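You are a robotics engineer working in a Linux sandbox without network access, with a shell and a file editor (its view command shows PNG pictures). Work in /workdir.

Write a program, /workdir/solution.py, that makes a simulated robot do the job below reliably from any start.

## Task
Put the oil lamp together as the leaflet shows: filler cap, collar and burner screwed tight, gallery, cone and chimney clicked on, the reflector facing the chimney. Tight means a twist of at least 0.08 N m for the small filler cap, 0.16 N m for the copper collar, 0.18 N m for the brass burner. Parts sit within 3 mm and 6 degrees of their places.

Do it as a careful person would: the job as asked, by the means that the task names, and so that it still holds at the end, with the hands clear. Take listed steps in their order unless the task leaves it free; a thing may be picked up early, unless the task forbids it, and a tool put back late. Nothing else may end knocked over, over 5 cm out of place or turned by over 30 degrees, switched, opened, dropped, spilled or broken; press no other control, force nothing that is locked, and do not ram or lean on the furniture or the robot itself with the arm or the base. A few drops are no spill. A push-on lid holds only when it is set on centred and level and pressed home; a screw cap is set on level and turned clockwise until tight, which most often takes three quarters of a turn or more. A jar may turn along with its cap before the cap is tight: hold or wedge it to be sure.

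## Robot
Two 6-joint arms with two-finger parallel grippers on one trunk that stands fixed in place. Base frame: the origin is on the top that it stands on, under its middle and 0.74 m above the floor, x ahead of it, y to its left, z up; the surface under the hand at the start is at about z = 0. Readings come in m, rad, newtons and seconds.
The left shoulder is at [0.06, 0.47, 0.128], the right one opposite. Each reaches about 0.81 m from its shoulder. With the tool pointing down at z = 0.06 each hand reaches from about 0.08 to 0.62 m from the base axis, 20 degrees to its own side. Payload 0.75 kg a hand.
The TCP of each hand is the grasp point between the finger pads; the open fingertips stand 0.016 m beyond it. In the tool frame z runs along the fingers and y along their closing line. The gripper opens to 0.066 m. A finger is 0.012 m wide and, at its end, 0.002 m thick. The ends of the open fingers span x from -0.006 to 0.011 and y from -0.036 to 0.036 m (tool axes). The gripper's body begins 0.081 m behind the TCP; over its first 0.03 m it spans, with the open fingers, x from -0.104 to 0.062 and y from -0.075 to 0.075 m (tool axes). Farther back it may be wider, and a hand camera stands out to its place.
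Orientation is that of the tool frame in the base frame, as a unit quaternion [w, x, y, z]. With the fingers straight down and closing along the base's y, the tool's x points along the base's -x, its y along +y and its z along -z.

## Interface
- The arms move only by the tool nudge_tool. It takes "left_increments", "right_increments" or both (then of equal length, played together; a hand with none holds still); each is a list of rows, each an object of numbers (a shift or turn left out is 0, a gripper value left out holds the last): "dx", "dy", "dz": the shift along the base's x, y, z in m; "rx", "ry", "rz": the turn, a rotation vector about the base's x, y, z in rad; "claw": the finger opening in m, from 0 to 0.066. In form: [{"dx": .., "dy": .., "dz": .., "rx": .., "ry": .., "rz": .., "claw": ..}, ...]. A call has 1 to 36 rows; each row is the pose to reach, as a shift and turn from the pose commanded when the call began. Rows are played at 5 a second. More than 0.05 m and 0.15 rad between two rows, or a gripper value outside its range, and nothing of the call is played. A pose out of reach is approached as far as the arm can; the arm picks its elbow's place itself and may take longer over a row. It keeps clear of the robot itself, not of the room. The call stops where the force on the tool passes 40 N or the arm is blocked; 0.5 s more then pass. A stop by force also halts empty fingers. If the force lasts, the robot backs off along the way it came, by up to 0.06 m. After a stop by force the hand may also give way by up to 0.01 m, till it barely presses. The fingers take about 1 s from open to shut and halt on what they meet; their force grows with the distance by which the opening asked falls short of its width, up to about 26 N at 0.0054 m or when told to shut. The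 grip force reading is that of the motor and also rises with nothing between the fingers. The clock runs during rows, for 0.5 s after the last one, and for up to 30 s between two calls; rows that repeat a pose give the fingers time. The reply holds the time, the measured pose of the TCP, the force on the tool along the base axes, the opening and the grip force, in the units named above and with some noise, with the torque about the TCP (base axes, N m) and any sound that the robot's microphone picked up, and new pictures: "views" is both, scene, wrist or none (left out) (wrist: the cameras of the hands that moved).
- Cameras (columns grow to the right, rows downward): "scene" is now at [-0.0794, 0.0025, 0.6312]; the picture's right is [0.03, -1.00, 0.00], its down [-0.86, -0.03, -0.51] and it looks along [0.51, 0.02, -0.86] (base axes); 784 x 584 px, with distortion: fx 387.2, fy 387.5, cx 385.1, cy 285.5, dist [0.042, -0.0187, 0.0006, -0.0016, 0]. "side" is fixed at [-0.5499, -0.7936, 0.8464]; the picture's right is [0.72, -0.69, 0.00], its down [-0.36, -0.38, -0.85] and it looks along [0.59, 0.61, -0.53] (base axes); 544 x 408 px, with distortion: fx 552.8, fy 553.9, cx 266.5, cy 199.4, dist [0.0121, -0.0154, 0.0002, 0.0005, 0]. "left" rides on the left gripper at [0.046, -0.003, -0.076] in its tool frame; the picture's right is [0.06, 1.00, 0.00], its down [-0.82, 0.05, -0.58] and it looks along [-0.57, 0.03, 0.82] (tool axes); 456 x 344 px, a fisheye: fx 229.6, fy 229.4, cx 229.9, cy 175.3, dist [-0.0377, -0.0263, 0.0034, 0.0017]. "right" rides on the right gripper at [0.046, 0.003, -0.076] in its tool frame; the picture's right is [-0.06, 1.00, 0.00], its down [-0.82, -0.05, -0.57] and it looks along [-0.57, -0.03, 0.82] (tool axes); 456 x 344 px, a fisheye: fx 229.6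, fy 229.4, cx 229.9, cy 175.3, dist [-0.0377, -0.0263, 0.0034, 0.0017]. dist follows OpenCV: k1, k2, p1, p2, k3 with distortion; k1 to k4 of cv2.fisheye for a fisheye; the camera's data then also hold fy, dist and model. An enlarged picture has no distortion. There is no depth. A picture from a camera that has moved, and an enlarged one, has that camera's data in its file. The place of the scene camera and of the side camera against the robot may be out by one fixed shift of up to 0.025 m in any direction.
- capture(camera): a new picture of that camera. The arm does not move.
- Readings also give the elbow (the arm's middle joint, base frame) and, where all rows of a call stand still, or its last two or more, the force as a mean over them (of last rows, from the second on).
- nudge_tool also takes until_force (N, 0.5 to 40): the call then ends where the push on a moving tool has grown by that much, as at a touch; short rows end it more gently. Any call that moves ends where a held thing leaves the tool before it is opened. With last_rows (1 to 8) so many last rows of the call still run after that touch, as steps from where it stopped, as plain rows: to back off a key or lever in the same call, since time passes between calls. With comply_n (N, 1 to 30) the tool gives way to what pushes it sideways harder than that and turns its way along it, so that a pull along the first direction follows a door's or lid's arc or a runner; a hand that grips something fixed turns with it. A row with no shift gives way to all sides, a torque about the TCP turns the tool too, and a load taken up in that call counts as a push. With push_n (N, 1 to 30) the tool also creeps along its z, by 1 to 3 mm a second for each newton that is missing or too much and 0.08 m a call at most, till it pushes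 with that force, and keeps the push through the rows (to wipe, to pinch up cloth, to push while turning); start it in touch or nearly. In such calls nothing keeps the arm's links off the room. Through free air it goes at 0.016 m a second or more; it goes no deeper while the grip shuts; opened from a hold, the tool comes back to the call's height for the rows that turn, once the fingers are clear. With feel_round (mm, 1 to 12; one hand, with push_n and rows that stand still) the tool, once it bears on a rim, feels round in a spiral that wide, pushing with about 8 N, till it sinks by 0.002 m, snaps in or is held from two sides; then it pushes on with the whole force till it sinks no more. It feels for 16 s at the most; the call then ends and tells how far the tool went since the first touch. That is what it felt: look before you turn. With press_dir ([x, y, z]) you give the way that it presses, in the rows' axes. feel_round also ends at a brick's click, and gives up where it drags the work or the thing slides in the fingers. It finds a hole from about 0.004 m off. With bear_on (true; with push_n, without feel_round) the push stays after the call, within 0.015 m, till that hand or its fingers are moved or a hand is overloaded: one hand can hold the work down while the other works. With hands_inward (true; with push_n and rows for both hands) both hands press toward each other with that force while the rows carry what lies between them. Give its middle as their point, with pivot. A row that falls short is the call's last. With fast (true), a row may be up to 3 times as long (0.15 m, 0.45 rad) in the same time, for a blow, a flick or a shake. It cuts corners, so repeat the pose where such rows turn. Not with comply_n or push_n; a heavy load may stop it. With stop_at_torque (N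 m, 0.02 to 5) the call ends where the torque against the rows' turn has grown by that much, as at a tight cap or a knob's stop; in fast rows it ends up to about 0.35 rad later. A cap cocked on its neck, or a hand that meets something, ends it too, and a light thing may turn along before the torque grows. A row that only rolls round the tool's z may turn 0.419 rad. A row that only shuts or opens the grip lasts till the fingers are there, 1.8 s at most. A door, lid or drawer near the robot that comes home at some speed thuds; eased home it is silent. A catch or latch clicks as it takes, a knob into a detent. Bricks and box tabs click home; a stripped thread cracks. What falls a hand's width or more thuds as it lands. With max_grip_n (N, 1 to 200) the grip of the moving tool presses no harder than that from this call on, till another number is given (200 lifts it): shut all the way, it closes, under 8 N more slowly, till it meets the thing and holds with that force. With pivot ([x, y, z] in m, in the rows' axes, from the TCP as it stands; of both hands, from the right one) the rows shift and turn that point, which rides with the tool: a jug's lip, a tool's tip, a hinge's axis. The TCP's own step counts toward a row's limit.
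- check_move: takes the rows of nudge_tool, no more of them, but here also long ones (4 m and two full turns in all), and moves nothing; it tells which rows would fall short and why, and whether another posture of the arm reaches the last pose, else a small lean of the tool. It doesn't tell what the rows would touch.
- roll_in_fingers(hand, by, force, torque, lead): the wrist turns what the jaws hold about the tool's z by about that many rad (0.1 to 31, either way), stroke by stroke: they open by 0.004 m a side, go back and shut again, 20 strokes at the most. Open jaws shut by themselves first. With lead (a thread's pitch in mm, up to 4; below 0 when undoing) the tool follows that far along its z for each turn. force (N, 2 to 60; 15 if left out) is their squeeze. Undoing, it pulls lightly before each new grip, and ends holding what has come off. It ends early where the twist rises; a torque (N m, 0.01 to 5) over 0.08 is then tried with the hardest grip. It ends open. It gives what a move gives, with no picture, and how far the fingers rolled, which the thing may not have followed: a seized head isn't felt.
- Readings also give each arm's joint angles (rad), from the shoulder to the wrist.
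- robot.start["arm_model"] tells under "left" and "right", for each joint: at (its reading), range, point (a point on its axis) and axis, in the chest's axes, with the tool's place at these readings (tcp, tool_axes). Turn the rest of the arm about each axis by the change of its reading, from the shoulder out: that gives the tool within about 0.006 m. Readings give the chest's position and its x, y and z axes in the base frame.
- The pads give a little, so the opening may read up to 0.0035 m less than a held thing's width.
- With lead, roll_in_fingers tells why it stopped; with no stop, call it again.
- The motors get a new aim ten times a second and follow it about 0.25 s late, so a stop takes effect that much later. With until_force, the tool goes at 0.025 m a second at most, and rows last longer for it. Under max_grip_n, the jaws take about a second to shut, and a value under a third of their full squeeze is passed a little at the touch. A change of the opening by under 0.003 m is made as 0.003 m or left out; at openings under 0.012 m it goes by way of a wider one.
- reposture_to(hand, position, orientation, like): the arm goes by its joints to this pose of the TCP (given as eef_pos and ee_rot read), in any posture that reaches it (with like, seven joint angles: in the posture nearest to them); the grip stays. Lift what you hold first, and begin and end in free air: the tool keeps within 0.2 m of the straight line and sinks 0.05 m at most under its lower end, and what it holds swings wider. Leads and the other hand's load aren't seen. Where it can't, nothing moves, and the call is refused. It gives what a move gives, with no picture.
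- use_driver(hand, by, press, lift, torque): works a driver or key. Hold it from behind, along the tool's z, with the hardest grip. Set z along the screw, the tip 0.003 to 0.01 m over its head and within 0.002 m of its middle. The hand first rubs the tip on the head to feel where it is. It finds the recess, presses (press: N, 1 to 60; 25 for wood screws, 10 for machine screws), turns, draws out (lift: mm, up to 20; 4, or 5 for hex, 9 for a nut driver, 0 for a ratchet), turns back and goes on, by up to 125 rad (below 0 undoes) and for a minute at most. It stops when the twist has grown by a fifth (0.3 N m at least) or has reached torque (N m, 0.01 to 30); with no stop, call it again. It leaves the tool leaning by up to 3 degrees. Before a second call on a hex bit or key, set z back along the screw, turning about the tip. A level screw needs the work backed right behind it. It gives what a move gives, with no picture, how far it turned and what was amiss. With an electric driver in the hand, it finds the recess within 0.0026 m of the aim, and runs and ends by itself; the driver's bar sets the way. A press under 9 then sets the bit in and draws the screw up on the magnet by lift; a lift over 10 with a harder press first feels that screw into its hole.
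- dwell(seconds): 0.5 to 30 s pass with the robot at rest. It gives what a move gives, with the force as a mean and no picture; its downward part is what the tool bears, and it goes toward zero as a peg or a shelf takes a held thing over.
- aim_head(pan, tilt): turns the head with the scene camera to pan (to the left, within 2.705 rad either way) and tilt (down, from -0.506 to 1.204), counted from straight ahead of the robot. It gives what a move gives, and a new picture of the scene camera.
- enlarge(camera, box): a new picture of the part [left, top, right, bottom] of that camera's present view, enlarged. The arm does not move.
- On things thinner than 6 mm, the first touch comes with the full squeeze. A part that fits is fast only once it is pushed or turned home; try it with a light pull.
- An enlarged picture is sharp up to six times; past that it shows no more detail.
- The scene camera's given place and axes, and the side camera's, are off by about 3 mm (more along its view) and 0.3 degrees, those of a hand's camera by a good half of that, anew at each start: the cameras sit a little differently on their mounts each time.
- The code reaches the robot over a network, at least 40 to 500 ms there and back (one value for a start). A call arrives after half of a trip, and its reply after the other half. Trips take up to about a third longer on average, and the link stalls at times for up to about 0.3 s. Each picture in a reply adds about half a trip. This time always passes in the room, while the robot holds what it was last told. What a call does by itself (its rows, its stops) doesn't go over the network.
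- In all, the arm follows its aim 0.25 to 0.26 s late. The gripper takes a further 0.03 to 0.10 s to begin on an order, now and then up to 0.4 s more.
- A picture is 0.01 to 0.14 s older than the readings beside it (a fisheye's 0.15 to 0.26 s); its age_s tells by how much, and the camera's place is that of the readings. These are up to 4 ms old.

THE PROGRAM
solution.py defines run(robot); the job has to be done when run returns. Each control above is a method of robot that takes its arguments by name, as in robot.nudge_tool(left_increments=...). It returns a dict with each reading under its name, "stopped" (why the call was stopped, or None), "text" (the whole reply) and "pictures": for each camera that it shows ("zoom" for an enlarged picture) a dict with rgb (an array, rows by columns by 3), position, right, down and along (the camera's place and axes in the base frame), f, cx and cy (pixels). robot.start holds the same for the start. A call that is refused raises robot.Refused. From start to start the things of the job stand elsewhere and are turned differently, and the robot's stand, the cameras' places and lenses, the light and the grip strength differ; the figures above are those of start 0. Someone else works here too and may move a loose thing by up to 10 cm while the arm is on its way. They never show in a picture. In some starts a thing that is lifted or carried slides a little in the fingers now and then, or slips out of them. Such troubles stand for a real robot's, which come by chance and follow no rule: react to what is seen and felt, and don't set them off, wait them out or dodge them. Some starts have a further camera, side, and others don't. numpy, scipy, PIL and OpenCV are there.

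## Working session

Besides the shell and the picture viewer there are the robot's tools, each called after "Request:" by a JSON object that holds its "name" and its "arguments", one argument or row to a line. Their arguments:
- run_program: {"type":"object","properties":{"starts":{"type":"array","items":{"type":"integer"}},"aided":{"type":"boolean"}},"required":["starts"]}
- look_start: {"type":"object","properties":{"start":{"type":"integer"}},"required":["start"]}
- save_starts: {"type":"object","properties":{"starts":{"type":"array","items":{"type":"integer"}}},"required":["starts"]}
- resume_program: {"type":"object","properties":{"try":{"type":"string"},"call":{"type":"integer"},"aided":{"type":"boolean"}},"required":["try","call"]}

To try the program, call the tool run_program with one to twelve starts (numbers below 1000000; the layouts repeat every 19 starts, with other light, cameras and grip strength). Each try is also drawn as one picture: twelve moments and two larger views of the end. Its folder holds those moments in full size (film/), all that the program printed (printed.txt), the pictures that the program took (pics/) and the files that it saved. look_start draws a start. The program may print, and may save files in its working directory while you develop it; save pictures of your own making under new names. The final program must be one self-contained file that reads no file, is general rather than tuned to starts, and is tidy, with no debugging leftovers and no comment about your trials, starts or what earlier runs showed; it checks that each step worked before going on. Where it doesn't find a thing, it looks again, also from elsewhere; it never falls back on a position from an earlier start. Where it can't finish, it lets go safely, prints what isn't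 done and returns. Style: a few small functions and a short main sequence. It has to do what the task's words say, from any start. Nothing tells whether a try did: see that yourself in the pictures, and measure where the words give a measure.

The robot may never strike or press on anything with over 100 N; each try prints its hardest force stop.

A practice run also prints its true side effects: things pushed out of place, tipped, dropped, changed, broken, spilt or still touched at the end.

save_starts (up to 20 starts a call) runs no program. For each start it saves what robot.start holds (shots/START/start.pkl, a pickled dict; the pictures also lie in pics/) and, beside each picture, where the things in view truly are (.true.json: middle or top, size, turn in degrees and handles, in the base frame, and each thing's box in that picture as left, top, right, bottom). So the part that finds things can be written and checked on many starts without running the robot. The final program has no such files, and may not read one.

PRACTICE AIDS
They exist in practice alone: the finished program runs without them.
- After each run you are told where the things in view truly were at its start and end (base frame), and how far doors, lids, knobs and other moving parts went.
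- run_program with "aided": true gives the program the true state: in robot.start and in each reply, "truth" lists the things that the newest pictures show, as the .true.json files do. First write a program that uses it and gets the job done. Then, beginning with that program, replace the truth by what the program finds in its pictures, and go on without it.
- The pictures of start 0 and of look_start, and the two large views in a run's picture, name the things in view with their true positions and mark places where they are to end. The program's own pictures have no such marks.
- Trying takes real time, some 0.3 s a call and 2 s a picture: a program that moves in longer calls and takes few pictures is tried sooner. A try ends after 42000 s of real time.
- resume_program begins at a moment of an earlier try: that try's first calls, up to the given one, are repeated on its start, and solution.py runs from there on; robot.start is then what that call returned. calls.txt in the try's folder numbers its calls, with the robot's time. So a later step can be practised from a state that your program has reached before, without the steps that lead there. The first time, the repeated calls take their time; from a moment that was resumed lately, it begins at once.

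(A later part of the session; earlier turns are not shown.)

```bash
cd /workdir && cat src/50_room.py src/60_survey.py src/65_calib.py
```

```text
# ---------------------------------------------------------------- moving among the things

SAFE = 0.015


def facing_down(x, y, z, yaw):
    return standing(x, y, yaw, z) @ turn(y=np.pi)


class Room:
    """Where everything is believed to be, and ways through it for the arms."""

    def __init__(self, robot):
        self.robot = robot
        self.arms = [Arm(robot, "left"), Arm(robot, "right")]
        self.places = {}                 # frames of the things that stand or lie on their own
        self.mounted = {}                # frames, in the fount's, of the parts that are on the lamp
        self.lamp = MODELS["fount"]
        self.in_holder = set(IN_HOLDER)
        self.random = np.random.default_rng(0)

    def model(self, name):
        return self.lamp if name == "fount" else MODELS[name]

    def other(self, arm):
        return self.arms[arm is self.arms[0]]

    def things(self, *without):
        return [(self.model(name), frame) for name, frame in self.places.items() if name not in without]

    def robot_parts(self, arms):
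        parts = [(MAST, np.eye(4))] + [(PLINTH, pose(shoulder(side) * [1, 1, 0])) for side in (1, -1)]
        for arm in arms:
            parts += zip((UPPER_LINK, FORE_LINK, WHOLE_HAND), links(arm.side, arm.q))
        return parts

    def clearance(self, arm, postures, without=(), opening=None, load=None, table=True):
        """The least gap, up to 0.04 m, round the arm and its load in each posture."""
        frames = np.array([links(arm.side, q) for q in postures])
        opening = arm.opening if opening is None else opening
        hand = [PALM.skin, finger(opening, 1), finger(opening, -1)]
        if load or arm.load:
            name, held = load or arm.load
            hand.append(apply(held, self.model(name).skin))
        spine = np.linspace([0, 0, 0], [0, 0, FOREARM], 11)
        hand, fore, upper = (np.einsum("kij,nj->kni", frames[:, link, :3, :3], points) + frames[:, link, None, :3, 3]
                             for link, points in ((2, np.concatenate(hand)), (1, spine), (0, spine[5:])))
        gaps = [np.full(len(frames), 0.04), fore[..., 2].min(1) - 0.045]
        gaps.append(hand[..., 2].min(1) if table else hand[:, :len(PALM.skin), 2].min(1))
        other = self.other(arm)
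        carried = [(self.model(other.load[0]), other.tool @ other.load[1])] if other.load else []
        limbs = np.concatenate([fore, upper], 1)
        for model, frame in self.things(*without) + self.robot_parts([other]) + carried:
            gaps.append(model.distance(apply(inv(frame), hand)).min(1))
            if model is not PLINTH:
                gaps.append(model.distance(apply(inv(frame), limbs), 0.09).min(1) - 0.045)
        own = np.einsum("kji,knj->kni", frames[:, 0, :3, :3], hand - frames[:, 0, None, :3, 3])
        return np.min(gaps + [UPPER_LINK.distance(own).min(1)], 0)

    def way_is_free(self, arm, start, end, margins):
        """Whether the straight way between two postures keeps clear; margins are those of its two ends."""
        travel = np.abs(end - start) @ [0.55, 0.55, 0.45, 0.2, 0.22, 0.12]
        shares = np.linspace(0, 1, int(travel / 0.02) + 3)
        needed = np.minimum(SAFE, np.minimum(margins[0] + 0.06 * travel * shares, margins[1] + 0.06 * travel * (1 - shares)))
        postures = start + shares[:, None] * (end - start)
        return all((self.clearance(arm, postures[some]) >= needed[some]).all() for some in (slice(2, None, 5), slice(1, -1)))

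    def route(self, arm, goal):
        """Postures by way of which the arm gets to the goal posture."""
        ends = [arm.q, goal]
        margins = np.minimum(self.clearance(arm, ends) - 0.003, SAFE)
        if self.way_is_free(arm, *ends, margins):
            return [goal]
        nodes = list(ends)
        for q, rise in product(ends, (0.04, 0.09, 0.16, 0.24)):
            nodes.append(inverse(arm.side, shift(z=rise) @ forward(arm.side, q)))
        for _ in range(4):
            for share in self.random.uniform(0, 1, 14):
                q = ends[0] + share * (ends[1] - ends[0]) + self.random.normal(0, [0.25, 0.25, 0.25, 0.1, 0.2, 0.1])
                q[1] -= self.random.uniform(0, 0.6)
                nodes.append(np.clip(q, JOINT_LOW + [0.2, 0.8, 0.3, 0.2, 2.2, 0.1], JOINT_HIGH - 0.15))
            nodes = ends + [q for q in nodes[2:] if q is not None and self.clearance(arm, [q])[0] > SAFE]
            way = self.shortest_way(arm, nodes, np.r_[margins, [SAFE] * (len(nodes) - 2)])
            if way:
                return way
        raise Trouble(f"there is no free way for the {arm.name} arm")

    def shortest_way(self, arm, nodes, margins):
        tools = np.array([forward(arm.side, q)[:3, 3] for q in nodes])
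        lengths, checked = cdist(tools, tools) + 0.1 * cdist(nodes, nodes) + 0.03, set()
        for _ in range(60):
            before = dijkstra(lengths, indices=0, return_predecessors=True)[1]
            if before[1] < 0:
                return None
            chain = [1]
            while chain[0]:
                chain.insert(0, before[chain[0]])
            for a, b in zip(chain, chain[1:]):
                if (a, b) not in checked and not self.way_is_free(arm, nodes[a], nodes[b], margins[[a, b]]):
                    lengths[a, b] = lengths[b, a] = 0
                    break
                checked.add((a, b))
            else:
                return [nodes[k] for k in chain[1:]]
        return None

    def move(self, arm, tool, claw=None):
        arm.travel(self.route(arm, arm.joints_for(tool)), claw=claw)

    def park(self, *arms):
        """Take the hands out of the work and out of the head camera's view."""
        for arm in arms or self.arms:
            home = facing_down(0.26, 0.52 * arm.side, 0.29, 0.25 * arm.side)
            if size(change(arm.tool, home)) > 0.08:
                self.move(arm, home)


# ---------------------------------------------------------------- finding the things

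def disc(radius):
    return [(radius * np.cos(a), radius * np.sin(a)) for a in np.linspace(0, 2 * np.pi, 24)]


def rectangle(xs, ys):
    return [(xs[0], ys[0]), (xs[1], ys[0]), (xs[1], ys[1]), (xs[0], ys[1])]


CHIMNEY_LYING = shift(z=0.0325) @ turn(y=100 * DEG) @ shift(z=-0.075)
# colour, outline from above (mm), the height of that outline, and the turns worth trying
LOOKS = {
    "fount": ("red", disc(70), 0.03, [0]),
    "leaflet": ("any", rectangle((-214, 214), (0, 40)), 0.0, range(-150, -29, 3)),
    "holder": ("warm", rectangle((-80, 80), (-38, 38)), 0.008, range(0, 180, 5)),
    "chimney": ("pale", [(-86, -24), (0, -39), (86, -24), (86, 24), (0, 39), (-86, 24)], 0.033, range(0, 180, 6)),
    "gallery": ("warm", disc(30), 0.006, [0]),
    "burner": ("warm", disc(24), 0.014, [0]),
    "collar": ("warm", disc(21), 0.01, [0]),
    "cone": ("pale", disc(16), 0.015, [0]),
    "cap": ("warm", disc(14), 0.01, [0]),
}
BOTH_WAYS = [range(-8, 9, 4), range(172, 189, 4)]
ON_TABLE = np.array([0.01, 0.01, 0.0004, 0.003, 0.003, 0.2])
MAP_CELL = 2.5 * MM
MAP = np.stack(np.meshgrid(np.arange(-0.2, 0.85, MAP_CELL), np.arange(-0.7, 0.7, MAP_CELL)), -1)
IN_REACH = np.hypot(MAP[..., 0] - 0.06, np.abs(MAP[..., 1]) - 0.47) < 0.63
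AHEAD = (np.abs(MAP[..., 0] - 0.5) < 0.2) & (np.abs(MAP[..., 1]) < 0.3)


def warmth(picture):
    colour = np.log(picture.image + 8)
    return colour[..., 0] - colour[..., 2], colour[..., 0] - colour[..., 1]


def colour_masks(picture):
    """Where the picture is redder than the table, by kinds of colour."""
    over_blue, over_green = warmth(picture)
    values = over_blue[(picture.free > 0) & (picture.image.mean(2) > 45)]
    table = np.median(values[values < np.percentile(values, 5) + 0.18])
    lift = over_blue - table
    red = (lift > 0.6) & (over_green > 0.75 * over_blue)
    masks = {"any": lift > 0.11, "red": red, "warm": (lift > 0.42) & ~red, "pale": (lift > 0.09) & (lift < 0.42)}
    return {kind: (mask & (picture.free > 0)).astype(np.float32) for kind, mask in masks.items()}


def silhouette(picture, model, frame):
    mask = np.zeros(picture.free.shape, np.uint8)
    for inner, shape in model.pieces:
        rings = picture.project(apply(frame @ inner, shape.skin()))
        slices = [rings[k:k + 24] for k in range(0, len(rings) - 12, 12)] if isinstance(shape, Lathe) else [rings]
        for points in slices:
            cv2.fillConvexPoly(mask, cv2.convexHull(np.clip(points, -3e3, 3e3).round().astype(np.int32)), 1)
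    return mask


def likely_places(picture, name, unknown=1, count=3):
    """Frames on the table at which the picture looks most like this thing, the best first."""
    colour, outline, height, turns = LOOKS[name]
    masks = colour_masks(picture)
    spots = picture.project(np.dstack([MAP, np.full(MAP.shape[:2], height)])).astype(np.float32)
    own, clutter = (cv2.remap(masks[kind] * unknown, spots, None, cv2.INTER_LINEAR) for kind in (colour, "any"))
    scores = []
    half = int(np.linalg.norm(outline, axis=1).max() * MM / MAP_CELL) + 7
    for degrees in turns:
        inside = np.zeros((2 * half + 1,) * 2, np.float32)
        corners = np.array(outline) @ turn(z=degrees * DEG)[:2, :2].T * MM / MAP_CELL + half
        cv2.fillPoly(inside, [corners.round().astype(np.int32)], 1)
        around = cv2.dilate(inside, cv2.getStructuringElement(cv2.MORPH_ELLIPSE, (11, 11))) - inside
        scores.append(cv2.filter2D(own, -1, inside / inside.sum()) - cv2.filter2D(clutter, -1, around / around.sum()))
    best, which, found = np.max(scores, 0) * (AHEAD if name == "leaflet" else IN_REACH), np.argmax(scores, 0), []
    while len(found) < count and best.max() > 0.25:
        cell = np.unravel_index(best.argmax(), best.shape)
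        found.append(standing(*MAP[cell], turns[which[cell]] * DEG))
        best[np.linalg.norm(MAP - MAP[cell], axis=2) < (0.07 if name == "fount" else 0.03)] = 0
    return found


def colour_agrees(picture, name, frame):
    """Whether the model covers its own colour; copper is redder than brass."""
    inside = (silhouette(picture, MODELS[name], frame) & picture.free) > 0
    if not inside.any():
        return False
    over_blue, over_green = (np.median(channel[inside]) for channel in warmth(picture))
    coppery = over_green > 0.45 * over_blue
    return (colour_masks(picture)[LOOKS[name][0]][inside].mean() > 0.4
            and (name not in ("cap", "collar", "burner", "gallery") or coppery == (name == "collar")))


class Eyes:
    """The cameras. Pass an arm for that hand's camera, or None for the head's."""

    def __init__(self, room):
        self.room, self.robot = room, room.robot
        self.head = self.robot.start["pictures"]["scene"]
        self.head_frame = camera_frame(self.head)

    def develop(self, arm, data, error=np.eye(4)):
        """The picture, with the robot blanked out. error moves the camera, and its own hand along with it."""
        if arm:
            other = self.room.other(arm)
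            bodies = [apply(tool, finger(opening, way)) for way in (1, -1)
                      for tool, opening in [(error @ arm.tool, arm.opening)] + [(other.tool, other.opening)] * bool(other.load)]
            return Picture(data, error @ arm.tool @ arm.mount, bodies)
        parts = self.room.robot_parts([]) + [part for arm in self.room.arms for part in
                                             zip((UPPER_LINK, FORE_LINK, PALM), links(arm.side, arm.q))]
        bodies = [apply(frame @ inner, shape.skin()) for model, frame in parts for inner, shape in model.pieces]
        bodies += [apply(arm.tool, finger(arm.opening, way)) for arm in self.room.arms for way in (1, -1)]
        return Picture(data, self.head_frame, bodies)

    def overview(self, arm=None):
        camera = arm.name if arm else "scene"
        return self.develop(arm, self.robot.capture(camera=camera)["pictures"][camera])

    def close_up(self, arm, point, radius):
        """An enlarged picture of the ball round this point."""
        lens, frame = (arm.lens, arm.tool @ arm.mount) if arm else (self.head, self.head_frame)
        rim = project(lens, frame, point + radius * np.concatenate([frame[:3, :3].T, -frame[:3, :3].T]))
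        whole = np.array(lens["rgb"].shape[1::-1])
        aspect = np.ones(2) if arm else whole / whole[1]
        half = np.minimum(max(np.ptp(rim, axis=0).max() / 2, 40 if arm else 49) * aspect, whole / 2)
        middle = np.clip((rim.min(0) + rim.max(0)) / 2, half, whole - half)
        box = np.r_[middle - half, middle + half].round().astype(int).tolist()
        return self.develop(arm, self.robot.enlarge(camera=arm.name if arm else "scene", box=box)["pictures"]["zoom"])

    def examine(self, arm, name, spot, doubt=ON_TABLE):
        """Look closely at a likely place. Returns the fit of the thing and the picture, or None."""
        model, carried = self.room.model(name), self.room.in_holder if name == "holder" else ()
        for part in carried:
            model = model.joined(MODELS[part], IN_HOLDER[part])
        others = self.room.things(name, "leaflet", *carried)
        rest = CHIMNEY_LYING if name == "chimney" else np.eye(4)
        picture = self.close_up(arm, apply(spot @ rest, model.ball[0]), model.ball[1] + 0.02)
        fits = []
        for turns in {"fount": [range(0, 360, 6)], "holder": BOTH_WAYS, "chimney": BOTH_WAYS}.get(name, [[0]]):
            guesses = [spot @ turn(z=degrees * DEG) @ rest for degrees in turns]
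            guess = max((picture.slide(model, frame, 0.018, others) for frame in guesses), key=lambda tried: tried[1])[0]
            fits.append(Fit(model, [picture], guess, doubt, others))
        fit = max(fits, key=lambda each: each.match)
        note(name, fit.match, fits[0].match, fits[-1].match, colour_agrees(picture, name, fit.frame), fit.frame[:3, 3])
        return (fit, picture) if fit.match > (0.42 if name in ("holder", "chimney") else 0.55) and colour_agrees(picture, name, fit.frame) else None

    def search(self, names, arm=None):
        """Find these things in one camera's view and note their places. Returns those that it does not show."""
        room, picture = self.room, self.overview(arm)
        for name in names:
            room.places.pop(name, None)
        for name in (name for name in LOOKS if name in names):
            known = sum((silhouette(picture, *thing) for thing in room.things("reflector")), 0 * picture.free)
            for spot in likely_places(picture, name, cv2.dilate(known, np.ones((5, 5))) == 0):
                if name == "leaflet":
                    room.places[name] = spot
                elif seen := self.examine(arm, name, spot):
                    room.places[name] = seen[0].frame
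                if name in room.places:
                    break
            if name == "holder" and name in room.places:
                room.places.update({part: room.places[name] @ IN_HOLDER[part] for part in room.in_holder})
        return [name for name in names if name not in room.places]


# ---------------------------------------------------------------- calibration

OFFSET_DOUBT = np.array([1.3, 0.6, 0.7, 1.6, 2.5, 3.5]) * DEG
MOUNT_DOUBT = np.r_[[2 * MM] * 3, [0.25 * DEG] * 3]
HEAD_DOUBT = np.r_[[0.015] * 3, [0.3 * DEG] * 3]
FREE = np.r_[[0.03] * 3, [0.1] * 3]


def viewpoint(arm, target, azimuth, tilt, roll, distance, aside=13 * DEG):
    """The tool pose from which the hand's camera sees the target, clear of the fingers."""
    axes = (turn(z=azimuth) @ turn(y=np.pi - tilt) @ turn(z=roll))[:3, :3]
    return pose(target - axes @ (arm.mount[:3, 3] + distance * np.array([-np.sin(aside), 0, np.cos(aside)])), axes)


def varied_views(room, arm, count):
    """Postures, as unlike one another as may be, that look at the fount."""
    target, postures = apply(room.places["fount"], [0, 0, 0.04]), []
    outward = np.arctan2(*(target - shoulder(arm.side))[1::-1])
    for azimuth, tilt, roll, distance in room.random.uniform([-1.9, 0, -2.6, 0.19], [1.9, 0.9, 2.6, 0.3], (500, 4)):
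        q = inverse(arm.side, viewpoint(arm, target, outward + azimuth, tilt, roll, distance), margin=0.15)
        if q is not None and forward(arm.side, q)[2, 3] > 0.13 and abs(q[3]) < 1.1 and len(postures) < 70:
            postures.append(q)
    postures = np.array(postures).reshape(-1, 6)
    postures = postures[room.clearance(arm, postures) > 0.039] if len(postures) else postures
    if len(postures) < count:
        raise Trouble(f"the {arm.name} hand cannot look at the fount")
    spread = cdist(*[postures * [3, 2, 2, 1.3, 1.3, 0.5]] * 2)
    chosen = [np.argmin(np.abs(postures[:, 3]) + np.abs(postures[:, 5]))]
    while len(chosen) < count:
        chosen.append(spread[chosen].min(0).argmax())
    return postures[chosen[:1] + sorted(chosen[1:], key=lambda k: postures[k, 5])]


class Calibration:
    """Finds the joint offsets and the cameras' true mounts that make all views of the fount agree."""

    def __init__(self, room, eyes):
        self.room, self.eyes, self.sightings = room, eyes, []
        self.mounts, self.head = {arm: arm.mount for arm in room.arms}, eyes.head_frame
        fount = room.places["fount"]
        self.values = np.r_[np.zeros(30), fount[:2, 3], heading(fount)]

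    def add(self, arm, fit, picture):
        noise = np.diag(np.r_[[0.5 * MM] * 3, [0.15 * DEG] * 3] ** 2) if arm else 0
        weight = np.linalg.cholesky(np.linalg.inv(np.linalg.inv(fit.information + np.diag(FREE ** -2)) + noise)).T
        self.sightings.append((arm, arm and arm.read, inv(picture.frame) @ fit.frame, weight))
        self.values = least_squares(self.misses, self.values, x_scale=0.01, loss="soft_l1", f_scale=2.0).x
        for each in self.room.arms:
            each.offsets, each.mount = self.of_arm(self.values, each)
        self.eyes.head_frame = changed(self.head, self.values[24:30])
        self.room.places["fount"] = standing(*self.values[30:])

    def of_arm(self, values, arm):
        own = values[:12] if arm.side > 0 else values[12:24]
        return own[:6], changed(self.mounts[arm], own[6:])

    def misses(self, values):
        misses = [values[:30] / np.r_[OFFSET_DOUBT, MOUNT_DOUBT, OFFSET_DOUBT, MOUNT_DOUBT, HEAD_DOUBT]]
        for arm, read, seen, weight in self.sightings:
            if arm:
                offsets, mount = self.of_arm(values, arm)
                camera = forward(arm.side, read + offsets) @ mount
            else:
                camera = changed(self.head, values[24:30])
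            misses.append(weight @ change(camera @ seen, standing(*values[30:])))
        return np.concatenate(misses)


def sight_fount(room, eyes, arm, first):
    """Fit the fount in the hand's picture; at first it may be far from where it is expected."""
    guess, model = room.places["fount"], room.lamp
    picture = eyes.close_up(arm, apply(guess, [0, 0, 0.035]), 0.125 if first else 0.095)
    start = picture.slide(model, guess, 0.06 if first else 0.025)[0]
    fit = Fit(model, [picture], guess, FREE, room.things("fount", "leaflet"), picture.slide(model, start, 0.01)[0])
    for angle in (0, 0.1, -0.1, 0.2, -0.2):
        if fit.match < 0.85:
            other = Fit(model, [picture], guess, FREE, room.things("fount", "leaflet"),
                        standing(*fit.frame[:2, 3], heading(guess) + angle, fit.frame[2, 3]))
            fit = max(fit, other, key=lambda each: each.match)
    note("fount view", fit.match, change(fit.frame, guess) * [1e3, 1e3, 1e3, 57, 57, 57])
    return (fit, picture) if fit.match > 0.75 else None


def calibrate(room, eyes):
    room.park()
    picture = eyes.overview()
    spots = likely_places(picture, "fount")
    seen = next(filter(None, (eyes.examine(None, "fount", spot, np.r_[FREE[:3], ON_TABLE[3:]]) for spot in spots)), None)
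    if not seen:
        raise Trouble("the fount is not to be seen")
    room.places["fount"] = seen[0].frame
    calibration = Calibration(room, eyes)
    calibration.add(None, *seen)
    eyes.search(["leaflet", "holder"])
    for arm in room.arms:
        views = 0
        for q in varied_views(room, arm, 7):
            arm.travel(room.route(arm, q))
            if seen := sight_fount(room, eyes, arm, views == 0):
                calibration.add(arm, *seen)
                views += 1
        room.park(arm)
        if views < 5:
            raise Trouble(f"the {arm.name} hand's camera does not find the fount")
    note("misses", calibration.misses(calibration.values)[30:].reshape(-1, 6).std(1), calibration.values[:30] * 1e3)
```

```bash
cd /workdir && cat src/70_plan.py src/80_work.py exp/note.py exp/log.py exp/e11.py; cat dv.py
```

```text
# ---------------------------------------------------------------- planning grasps

@dataclass
class Part:
    """How a part is held and put on. Heights (mm) are those of its bottom on the lamp."""
    seat: float                  # where it ends
    gates: tuple                 # where it enters something narrow, the highest first
    width: float                 # of the place where it is held
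    grasp: float                 # the TCP's height over its bottom
    over: np.ndarray = field(default_factory=lambda: np.eye(4))
    slants: tuple = (0, -12, 12, -24, 24)    # degrees between the fingers and its axis that are worth trying
    twist: float = 0.0           # N m that make it tight
    clicks: bool = False

    def at(self, height):
        return self.over @ shift(z=height * MM)


PARTS = {
    "fount": Part(0, (0,), 30, 71),
    "cap": Part(54.8, (64,), 25, 22, FILLER, twist=0.08),
    "collar": Part(55, (66,), 26, 30.5, twist=0.16),
    "wick": Part(14, (81, 29), 13, 88, slants=(-35, -25, 0, 25, 35)),
    "burner": Part(70, (115, 81), 21.8, 40, twist=0.18),
    "gallery": Part(93, (115, 103), 59.2, 18, clicks=True),
    "cone": Part(95.5, (115, 103), 32, 22, clicks=True),
    "chimney": Part(95.5, (127, 107), 40, 134, slants=(-95, -80, -65, -52, 0, 52, 65, 80, 95), clicks=True),
    "reflector": Part(6, (45.6,), 3, 134.5, shift(y=0.07265), slants=(-60, -45, -30, 30, 45, 60)),
}
SLANTED = ("wick", "chimney", "reflector")
HOVER = 0.025
BACK_OFF = shift(z=-0.05)


def spare_opening(name):
    return min(PARTS[name].width * MM + 0.022, OPEN)


def grasps(name, frame):
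    """Tool frames, in the part's own, that hold it."""
    part = PARTS[name]
    centre, inward, spins = shift(z=part.grasp * MM), np.eye(4), np.arange(0, 360, 15) * DEG
    if name == "reflector":
        centre, inward, spins = centre @ shift(y=-0.0075), shift(z=-0.047), (0, np.pi)
    elif lean(frame) > 0.6:
        spins = np.arctan2(frame[2, 1], frame[2, 0]) + np.array([0, 15, -15, 180, 195, 165]) * DEG
    return [centre @ turn(z=spin) @ turn(y=np.pi + slant * DEG) @ inward for spin in spins for slant in part.slants]


def comfort(arm, tools):
    """The postures of these tool poses and how far they keep from awkward ones, or None if one is out of reach."""
    postures = [inverse(arm.side, tool) for tool in tools]
    if any(q is None for q in postures) or np.abs(np.diff(postures, axis=0)).max(initial=0) > 1:
        return None
    q = np.array(postures)
    return q, -(np.maximum(0.7 - q[:, 2], 0) + np.maximum(q[:, 2] - 2.3, 0) + np.maximum(0.8 - q[:, 4], 0)
                + 0.15 * q[:, 3] ** 2 + 0.02 * q[:, 5] ** 2).max()


def rate(room, arm, tools, name, without):
    """How well the open hand can take these poses: the more the better, and None for not at all."""
    rated = comfort(arm, tools)
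    if rated is None:
        return None
    gap = room.clearance(arm, rated[0], (name, *without), spare_opening(name), table=False).min()
    return rated[1] + 60 * min(gap, 0.025) if gap > 0.005 else None


def lift_for(room, name):
    return 0.06 if name in room.in_holder else 0.05


def ways_to_pick(room, name):
    """(rating, arm, grasp) for each way in which the part can be taken, the best first."""
    frame, ways = room.places[name], []
    for arm, grasp in product(room.arms, grasps(name, frame)):
        tool = frame @ grasp
        rating = rate(room, arm, [tool @ BACK_OFF, tool, shift(z=lift_for(room, name)) @ tool], name, ())
        if rating is not None:
            ways.append((rating - (name not in SLANTED) * 2 * lean(grasp @ turn(y=np.pi)), arm, grasp))
    return sorted(ways, key=lambda way: -way[0])


def way_to_put(room, arm, name, grasp):
    """The best turn of the part about its axis for putting it on the lamp with this grasp, and its rating."""
    part, lamp, ways = PARTS[name], room.places["fount"], []
    for spin in (0,) if name == "reflector" else np.arange(0, 360, 20) * DEG:
        tools = [lamp @ part.at(height) @ turn(z=spin) @ grasp for height in (part.gates[0] + HOVER / MM, part.seat)]
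        rating = rate(room, arm, tools + [tools[1] @ BACK_OFF], name, () if name in SLANTED else ("fount",))
        if rating is not None:
            ways.append((rating, spin))
    return max(ways, default=None)


def plan(room, name):
    """The arm, grasp and turn on the lamp that suit the part best, or None."""
    best, puts = (-np.inf, None), {}
    for rating, arm, grasp in ways_to_pick(room, name):
        kind = (arm, *grasp[2, :3].round(2), round(grasp[1, 1]) * (name == "reflector"))
        if rating > best[0] and kind not in puts:
            puts[kind] = put = way_to_put(room, arm, name, grasp)
            if put and min(rating, put[0]) > best[0]:
                best = min(rating, put[0]), (arm, grasp, put[1])
    return best[1]


def lookout(room, arm, target):
    """A posture from which this hand's camera sees, from the side, what the other hand does at the target."""
    worker, found = room.other(arm), []
    outward = np.arctan2(*(target - shoulder(arm.side))[1::-1])
    for azimuth, tilt, roll, distance, aside in room.random.uniform([-1.5, 0.3, -3, 0.27, 0.2], [1.5, 1.5, 3, 0.42, 0.8], (900, 5)):
        tool = viewpoint(arm, target, outward + azimuth, tilt, roll, distance, aside)
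        sight = (apply(tool, arm.mount[:3, 3]) - target) / distance
        rated = 0.2 < sight[2] < 0.6 and comfort(arm, [tool])
        if rated:
            found.append((rated[1] + min(abs(sight @ worker.tool[:3, 1]), 0.6) - sight[2] - 2 * distance, rated[0][0], sight * distance))
    screens = room.things("fount") + room.robot_parts([]) + [(PALM, worker.tool)]
    for _, q, sight in sorted(found, key=lambda each: -each[0])[:60]:
        ray = target + np.linspace(0, 0.85, 30)[:, None] * sight
        if room.clearance(arm, [q])[0] > 0.035 and all(model.distance(apply(inv(frame), ray)).min() > 0.025 for model, frame in screens):
            return q
    raise Trouble(f"the {arm.name} hand has no place to watch from")


def work_place(room):
    """Where the fount may be slid to so that both hands reach it, with room round it and its bracket to the front left."""
    here, places = room.places["fount"], []
    swing = wrap(heading(here) + 50 * DEG)
    swing -= np.clip(swing, -30 * DEG, 30 * DEG)
    rim = np.array([(x * MM, y * MM, z) for x, y in disc(70) + [(-13, 79), (13, 79)] for z in (0.005, 0.03)])
    tall = [thing for name in ("leaflet", "reflector") if name in room.places for thing in [(room.model(name), room.places[name])]]
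    for x, y in [here[:2, 3], *product(np.arange(0.15, 0.37, 0.01), np.arange(-0.1, 0.1, 0.01))]:
        reach = np.hypot(x - 0.06, abs(y) + 0.47)
        way = [standing(*(here[:2, 3] + k * ([x, y] - here[:2, 3])), heading(here) - k * swing) for k in np.linspace(0.1, 1, 10)]
        if reach < 0.57:
            points = np.array([apply(frame, rim) for frame in way])
            gaps = np.min([model.distance(apply(inv(frame), points)).min(1) for model, frame in room.things("fount") + room.robot_parts([])], 0)
            mast = [[x, y, z] for z in (0.1, 0.16, 0.22)]
            air = min(model.distance(apply(inv(frame), mast), 0.2).min() for model, frame in tall)
            cost = (size([x, y] - here[:2, 3]) + 10 * max(reach - 0.53, 0) + 8 * max(0.035 - gaps[-1], 0) + 6 * max(0.15 - air, 0))
            places.append((cost + 10 * (gaps.min() < 0.008), way[-1]))
    return min(places, key=lambda place: place[0])


# ---------------------------------------------------------------- handling

SEEN_FROM_HAND = np.array([0.01, 0.01, 0.003, 0.012, 0.012, 0.08])
LAMP_FROM_HAND = np.array([0.005, 0.005, 0.004, 0.012, 0.012, 0.05])
IN_FINGERS = np.array([0.003, 0.003, 0.003, 0.08, 0.08, 0.08])


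def locate(room, eyes, arm, name, reach=0.015):
    """Where a thing stands, as this hand's camera sees it."""
    model, guess = room.model(name), room.places[name]
    others = room.things(name, "leaflet")
    picture = eyes.close_up(arm, apply(guess, model.ball[0]), model.ball[1] + reach)
    start = picture.slide(model, guess, reach, others)[0]
    fit = Fit(model, [picture], guess, SEEN_FROM_HAND * (3 if name in SLANTED else 1), others, start)
    note("locate", name, fit.match, change(fit.frame, guess) * [1e3, 1e3, 1e3, 57, 57, 57])
    keep("locate", [picture], [(model, fit.frame)], others)
    if fit.match < 0.45:
        raise Trouble(f"the {name} is not where it was")
    return fit.frame


def take(room, eyes, arm, name, grasp):
    """Come down on a thing, looking again on the way, and shut the fingers on it."""
    room.move(arm, room.places[name] @ grasp @ BACK_OFF, claw=spare_opening(name))
    for back in (0.022, 0.0):
        room.places[name] = locate(room, eyes, arm, name, 0.015 if back else 0.006)
        arm.settle(room.places[name] @ grasp @ shift(z=-back), (0, 0, TIP), 0.7 * MM)
    arm.grip(0)
    note("grip", name, arm.opening)
    if not -4.5 < arm.opening / MM - PARTS[name].width < 2:
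        raise Trouble(f"the fingers did not shut on the {name}")
    arm.load = name, inv(arm.tool) @ room.places.pop(name)


def let_go(arm, name):
    """Open the fingers and draw them back."""
    arm.relax()
    arm.grip(min(arm.opening + 0.014, OPEN))
    arm.load = None
    arm.glide(arm.tool @ BACK_OFF)


def place_fount(room, eyes):
    cost, goal = work_place(room)
    here = room.places["fount"]
    note("work place", cost, goal[:2, 3], heading(goal) / DEG, here[:2, 3], heading(here) / DEG)
    if size(change(goal, here)) < 0.005:
        return
    for _, arm, grasp in ways_to_pick(room, "fount"):
        way = [changed(here, change(goal, here) * k) @ grasp for k in np.linspace(0, 1, 8)]
        if rate(room, arm, way + [way[-1] @ BACK_OFF], "fount", ()) is not None:
            take(room, eyes, arm, "fount", grasp)
            arm.glide(changed(arm.tool, change(goal, here) * [1, 1, 0, 0, 0, 1]), 0.01)
            room.places["fount"] = arm.tool @ arm.load[1]
            let_go(arm, "fount")
            room.park(arm)
            return
    raise Trouble("no hand can slide the fount")


def watch(room, eyes, arm):
    """Measure, with both hands' cameras, the held part against the lamp. Returns the lamp's frame."""
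    name, held = arm.load
    model, part, lamp = MODELS[name], arm.tool @ held, room.places["fount"]
    pictures = []
    for viewer in (arm, room.other(arm)):
        spots = np.array([apply(part, [0, 0, 0]), apply(part, [0, 0, 2 * model.ball[0][2]]), apply(lamp, [0, 0, 0.04])])
        picture = eyes.close_up(viewer, (spots.min(0) + spots.max(0)) / 2, max(0.07, np.ptp(spots[:, 2]) / 2 + 0.02))
        others = [(model, part)] + room.things("fount", "leaflet")
        start = picture.slide(room.lamp, lamp, 0.012, others, level=viewer is arm)[0]
        fit = Fit(room.lamp, [picture], lamp, LAMP_FROM_HAND, others, start)
        note("  lamp", viewer.name, fit.match, change(fit.frame, lamp) * [1e3, 1e3, 1e3, 57, 57, 57])
        if fit.match < 0.5:
            raise Trouble("the lamp is not where it was")
        lamp = fit.frame if viewer is arm else lamp
        pictures.append(eyes.develop(viewer, picture.data, lamp @ inv(fit.frame)))
    fit = Fit(model, pictures, part, IN_FINGERS, [(room.lamp, lamp)])
    note("  part", fit.match, "moved", change(fit.frame, part) * [1e3, 1e3, 1e3, 57, 57, 57], "on lamp",
         change(inv(lamp @ PARTS[name].over) @ fit.frame, np.eye(4))[:3] * 1e3, lean(inv(lamp) @ fit.frame) / DEG)
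    keep("watch", pictures, [(model, fit.frame), (room.lamp, lamp)], [])
    if fit.match < 0.4:
        raise Trouble(f"the {name} is not in the fingers as it was")
    arm.load = name, inv(arm.tool) @ fit.frame
    room.places["fount"] = lamp


def on_lamp(room, arm):
    """The held part's frame, counted from the lamp's foot under its place."""
    name, held = arm.load
    return inv(room.places["fount"] @ PARTS[name].over) @ arm.tool @ held


def steer(room, arm, height, within):
    """Bring the held part, upright, to this height over its place."""
    name, held = arm.load
    spin = 0 if name == "reflector" else heading(on_lamp(room, arm))
    arm.settle(room.places["fount"] @ PARTS[name].at(height) @ turn(z=spin) @ inv(held), held[:3, 3], within)


def pass_gate(room, eyes, arm, gate):
    """Line the part up just over a narrow place and lower it in."""
    name = arm.load[0]
    depth = min(7, gate + 1.5 - PARTS[name].seat)
    for attempt in range(5):
        for _ in range(3):
            steer(room, arm, gate + 3, 0.25 * MM)
            watch(room, eyes, arm)
            if size(on_lamp(room, arm)[:2, 3]) < 0.45 * MM and lean(on_lamp(room, arm)) < 2 * DEG:
                break
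        arm.sink(on_lamp(room, arm)[2, 3] - (gate - depth) * MM)
        note("sunk", on_lamp(room, arm)[:3, 3] * 1000)
        watch(room, eyes, arm)
        if on_lamp(room, arm)[2, 3] < (gate - 2.5) * MM:
            return
    raise Trouble(f"the {name} does not go in")


def bring(room, eyes, name):
    """Take a part and hold it over the lamp, with the other hand watching."""
    planned = plan(room, name)
    if not planned:
        raise Trouble(f"no hand can take the {name}")
    arm, grasp, spin = planned
    part = PARTS[name]
    take(room, eyes, arm, name, grasp)
    arm.glide(shift(z=lift_for(room, name)) @ arm.tool)
    room.in_holder.discard(name)
    room.move(arm, room.places["fount"] @ part.at(part.gates[0] + HOVER / MM) @ turn(z=spin) @ grasp)
    watcher = room.other(arm)
    watcher.travel(room.route(watcher, lookout(room, watcher, apply(room.places["fount"], part.at(part.gates[0])[:3, 3]))), claw=OPEN)
    watch(room, eyes, arm)
    return arm


_notes=open('notes.txt','w'); _robot=[None]; _kept=[0]
def note(*a): print(f'#{_robot[0].n}' if _robot[0] else '',*[round(float(x),4) if isinstance(x,(float,np.floating)) else x for x in a],file=_notes,flush=True)
def keep(tag,pictures,items,others):
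    ims=[]
    for p in pictures:
        im=np.ascontiguousarray(p.data['rgb']).copy(); im[p.free==0]=im[p.free==0]*.75+np.array([50,0,0]); k=520/im.shape[0]
        im=cv2.resize(im,None,fx=k,fy=k,interpolation=cv2.INTER_CUBIC)
        for j,((m,f),col) in enumerate(zip(items,[(0,255,0),(0,255,255),(255,255,0)])):
            for x,y in (p.project(apply(f,p.lines(m,f,list(others)+items[:j]+items[j+1:])[0]))+.5)*k-.5: cv2.circle(im,(int(round(x*8)),int(round(y*8))),6,col,-1,cv2.LINE_AA,3)
        ims.append(im[:520])
    cv2.imwrite(f'k{_robot[0].n:03d}_{tag}.jpg',np.hstack(ims)[...,::-1])


import pickle, base64, time
np.set_printoptions(precision=2,suppress=True,linewidth=200)
CKPT=None
class Log:
    def __init__(s,robot):
        s.r=robot; s.start=robot.start; s.Refused=robot.Refused; s.n=0; s.T={}; _robot[0]=s
        s.f=open('log.pkl','wb'); s.save('start',{},robot.start)
    def save(s,name,kw,rep):
        d=dict(rep); s.last=rep
        if 'truth' in rep:
            s.T.update({t['name'].split()[-1]:t for t in rep['truth'] if not(t['name']=='leaflet' and abs(t['centre'][1])>.5)})
        d['pictures']={c:{k:(v if k!='rgb' else cv2.imencode('.png',v)[1]) for k,v in p.items()} for c,p in rep.get('pictures',{}).items()}
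        pickle.dump((s.n,name,kw,d),s.f); s.f.flush()
        if name=='nudge_tool':
            ex={k:v for k,v in rep.items() if not k.startswith(('left_','right_','chest','head')) and k not in('text','truth','pictures','time_s') and v is not None and 'joints allow' not in k}
            if ex: note('!!',str(ex)[:300])
    def __getattr__(s,name):
        fn=getattr(s.r,name)
        def call(**kw):
            s.n+=1
            rep=fn(**kw); s.save(name,kw,rep); return rep
        return call
def show(A,t=''):
    r=A.reply; n=A.name
    note(t,'p',A.tool[:3,3]*1000,'F',A.force,'op',A.opening,'lag',(A.command+A.droop(A.read)-A.bias-A.read)*1000,'q6 %.3f'%A.read[5])
def tr(robot,*names):
    robot.capture(camera='scene')
    for n in names: t=robot.T[n]; note('   T',n,t['centre'],t['yaw'],t['tilt'],{k:v for k,v in t.items() if k not in('name','centre','yaw','tilt','size','foot_top_z')} or '')
def small(d): return dict(d,rgb=d['rgb'].shape)
def big(d): return dict(d,rgb=np.zeros(d['rgb'],np.uint8))
def ckpt(room,eyes,tag,**more):
    st=dict(n=_robot[0].n,more=more,room={k:v for k,v in vars(room).items() if k not in('robot','arms','lamp')},eyes=dict(head=small(eyes.head),head_frame=eyes.head_frame),
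      arms=[{k:(small(v) if k=='lens' else v) for k,v in vars(a).items() if k not in('robot','reply')} for a in room.arms])
    pickle.dump(st,open(f'ck_{tag}.pkl','wb')); note('CKPT',tag)
def restore(robot):
    st=pickle.loads(base64.b64decode(CKPT)); robot.n=st['n']
    room=Room.__new__(Room); vars(room).update(st['room']); room.robot=robot; room.arms=[]
    for d in st['arms']:
        a=Arm.__new__(Arm); vars(a).update(d); a.robot=robot; a.lens=big(d['lens']); a.reply={}; room.arms.append(a)
    room.lamp=MODELS['fount']
    for n,f in room.mounted.items(): room.lamp=room.lamp.joined(MODELS[n],f)
    eyes=Eyes.__new__(Eyes); eyes.room=room; eyes.robot=robot; eyes.head=big(st['eyes']['head']); eyes.head_frame=st['eyes']['head_frame']
    return room,eyes,st['more']
def run(robot):
    robot=Log(robot); room=Room(robot); eyes=Eyes(room)
    calibrate(room,eyes); note('MISSING',eyes.search(list(LOOKS))); ckpt(room,eyes,'survey')
    place_fount(room,eyes); note(room.places['fount'][:3,3]); eyes.search(['fount']); tr(robot,'fount'); ckpt(room,eyes,'placed')
    arm=bring(room,eyes,'cap'); ckpt(room,eyes,'cap_over')
    pass_gate(room,eyes,arm,64); tr(robot,'cap','fount'); ckpt(room,eyes,'cap_in')
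"""dev helpers on top of the final sources"""
from dev import *
import glob as _g
for _f in sorted(_g.glob('/workdir/src/*.py')): exec(compile(open(_f).read(),_f,'exec'))
from exp.base import truth
np.set_printoptions(precision=2,suppress=True,linewidth=200)
def draw(p,items,k=1.,crop=True,others=()):
    im=cv2.resize(p.data['rgb'],None,fx=k,fy=k,interpolation=cv2.INTER_CUBIC); Q=[]
    im=np.ascontiguousarray(im)
    for (m,f),col in zip(items,[(0,255,0),(255,0,255),(0,255,255),(255,255,0)]*4):
        q=(p.project(apply(f,p.lines(m,f,others)[0]))+.5)*k-.5; Q.append(q)
        for x,y in q: cv2.circle(im,(int(round(x*8)),int(round(y*8))),5,col,-1,cv2.LINE_AA,3)
    q=np.concatenate(Q)
    if crop and len(q):
        lo=np.maximum(q.min(0).astype(int)-15,0); hi=q.max(0).astype(int)+15; im=im[lo[1]:hi[1],lo[0]:hi[0]]
    return im
def fitsize(im,s=330):
    k=s/max(im.shape[:2]); return cv2.resize(im,None,fx=k,fy=k,interpolation=cv2.INTER_AREA if k<1 else cv2.INTER_CUBIC)
def drawfit(p,items,s=330,others=()):
    return fitsize(draw(p,items,min(6,s/max(draw(p,items,1,others=others).shape[:2])),others=others),s)
def dims(make,D,free,obs,reaches,dsig=2.):
    """obs: list of [picture, frame, doubt, others]; refines D (mm) and frames"""
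    D=dict(D); D0=dict(D); nf=len(free); G=lambda d:make(type('G',(),d)); g0=[o[1].copy() for o in obs]
    for reach in reaches:
        m=G(D); ms=[G(dict(D,**{n:D[n]+.01})) for n in free]; H=np.zeros((nf+6*len(obs),)*2); g=np.zeros(len(H)); st=[]
        for k,(p,f,doubt,others) in enumerate(obs):
            eye=apply(inv(f),p.eye); allp=m.edges(eye)[0]; pts,tan=p.lines(m,f,others)
            idx=[np.argmin(((allp-q)**2).sum(1)) for q in pts]
            F=Fit.__new__(Fit); F.frame=f; sl,off,con=F.measure(p,pts,tan,reach)
            J=np.zeros((len(pts),len(H))); s=slice(nf+6*k,nf+6*k+6); J[:,s]=sl
            for a,m2 in enumerate(ms):
                e=m2.edges(eye)[0]
                if len(e)==len(allp): J[:,a]=(((e[idx]-pts)@f[:3,:3].T)*sl[:,:3]).sum(1)/.01
            sg=max(.5,reach/4); w=np.clip((con-.03)/.1,0,1)/(sg**2+off**2)
            H+=J.T@(J*w[:,None]); g+=J.T@(w*off); st.append(np.mean((abs(off)<1.2)&(con>.04)))
            pr=1/np.array(doubt)**2; H[s,s]+=np.diag(pr); g[s]-=pr*change(f,g0[k])
        for a,n in enumerate(free): H[a,a]+=1/dsig**2; g[a]-=(D[n]-D0[n])/dsig**2
        x=np.linalg.solve(H,g)
        for a,n in enumerate(free): D[n]+=x[a]
        for k,o in enumerate(obs): o[1]=changed(o[1],x[nf+6*k:][:6])
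    sd=np.sqrt(np.diag(np.linalg.inv(H)))
    print(', '.join(f'{n}={D[n]:.2f}' +(f'({sd[a]:.1f})' if sd[a]>.15 else '') for a,n in enumerate(free))); print('match',np.round(st,2))
    return D,G(D)
OFF={'left':np.array([-1.05,0.04,-0.12,1.05,1.87,-0.65])*DEG,'right':np.array([-1.25,0.32,0.02,1.45,1.54,-5.58])*DEG}
def handpic(L,k,hand):
    r=[r for n,_,_,r in L if n<=k and hand+'_eef_pos' in r][-1]; q=np.array(r[hand+'_joint angles'])[[0,1,3,4,5,6]]; s=1 if hand=='left' else -1
    d=P(L,k); return Picture(d,forward(s,q+OFF[hand])@inv(forward(s,q))@camera_frame(d))
SH=dict(zip((0,2,4,7,14,16),pickle.load(open('/workdir/sh.pkl','rb'))))
def scenepic(s,k):
    L=load(f'/workdir/runs/006_start{s}'); d=P(L,k); T=truth(L[0][3]); T.update(truth(L[3][3]))
    return Picture(d,pose(-SH[s])@camera_frame(d)),T
def tframe(t): return standing(t['centre'][0],t['centre'][1],t['yaw']*DEG)
def note(*a): print('  .',*[round(float(x),3) if isinstance(x,(float,np.floating)) else x for x in a])
class Replay:
    """stands in for the robot: overview from a log, zooms by upscaling"""
    def __init__(s,L,k):
        s.start=dict(L[0][3]); s.start['pictures']={c:dec(p) for c,p in L[0][3]['pictures'].items()}
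        s.last=[r for n,_,_,r in L if n<=k and 'left_eef_pos' in r][-1]; s.pic=P(L,k,'scene')
        s.T={t['name'].split()[-1]:t for r in (L[0][3],L[k][3]) for t in r.get('truth',[]) if not(t['name']=='leaflet' and abs(t['centre'][1])>.5)}
    def capture(s,camera): return {'pictures':{'scene':s.pic}}
    def enlarge(s,camera,box):
        d=dict(s.pic); k=784/(box[2]-box[0]); z=dict(d,f=d['f']*k,cx=(d['cx']-box[0]+.5)*k-.5,cy=(d['cy']-box[1]+.5)*k-.5,fy=d['fy']*k)
        z['rgb']=cv2.resize(d['rgb'][box[1]:box[3],box[0]:box[2]],None,fx=k,fy=k,interpolation=cv2.INTER_CUBIC)
        return {'pictures':{'zoom':z}}
def replay(run,k=3):
    r=Replay(load(run),k); room=Room(r)
    for a in room.arms: a.take(r.last)
    return r,room,Eyes(room)
CEN={'fount':(0,.0047,0),'leaflet':(0,.093,0),'chimney':(0,0,.075),'reflector':(0,-.0045,.09)}
def cmp(T,room):
    for n,f in room.places.items():
        if n in T and n not in('wick','reflector'):
            t=T[n]; print(n,np.round((apply(f,CEN.get(n,(0,0,0)))[:2]-t['centre'][:2])*1000).astype(int),round(wrap(heading(f)-t['yaw']*DEG)/DEG) if n in('fount','leaflet','holder') else '',end='; ')
    print()
class Tape:
    """plays a log back, whatever is asked"""
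    class Refused(Exception): pass
    def __init__(s,run,k=0):
        s.L=load(run); s.n=k; s.start=s.get(0); s.T={}
    def get(s,k):
        r=dict(s.L[k][3]); r['pictures']={c:dec(p) for c,p in r['pictures'].items()}
        if hasattr(s,'T'): s.T.update({t['name'].split()[-1]:t for t in r.get('truth',[]) if not(t['name']=='leaflet' and abs(t['centre'][1])>.5)})
        return r
    def __getattr__(s,name):
        if name=='T': raise AttributeError
        def call(**kw):
            s.n+=1
            if s.n>=len(s.L) or s.L[s.n][1]!=name: raise EOFError(f'tape differs at {s.n}: {name}')
            return s.get(s.n)
        return call
TR=pickle.load(open('/workdir/truth0.pkl','rb'))
def layout(s,chim=0.):
    global _R
    if '_R' not in globals(): _R=Replay(load('runs/021_start11'),3)
    room=Room(_R)
    for a in room.arms: a.take(_R.last)
    for n,t in TR[s].items():
        if n in('wick','reflector'): continue
        room.places[n]=tframe(t)@inv(pose(CEN.get(n,(0,0,0)))) if n!='chimney' else standing(*t['centre'][:2],chim)@CHIMNEY_LYING
    room.places.update({p:room.places['holder']@IN_HOLDER[p] for p in IN_HOLDER})
    return room
def keep(*a): pass
```

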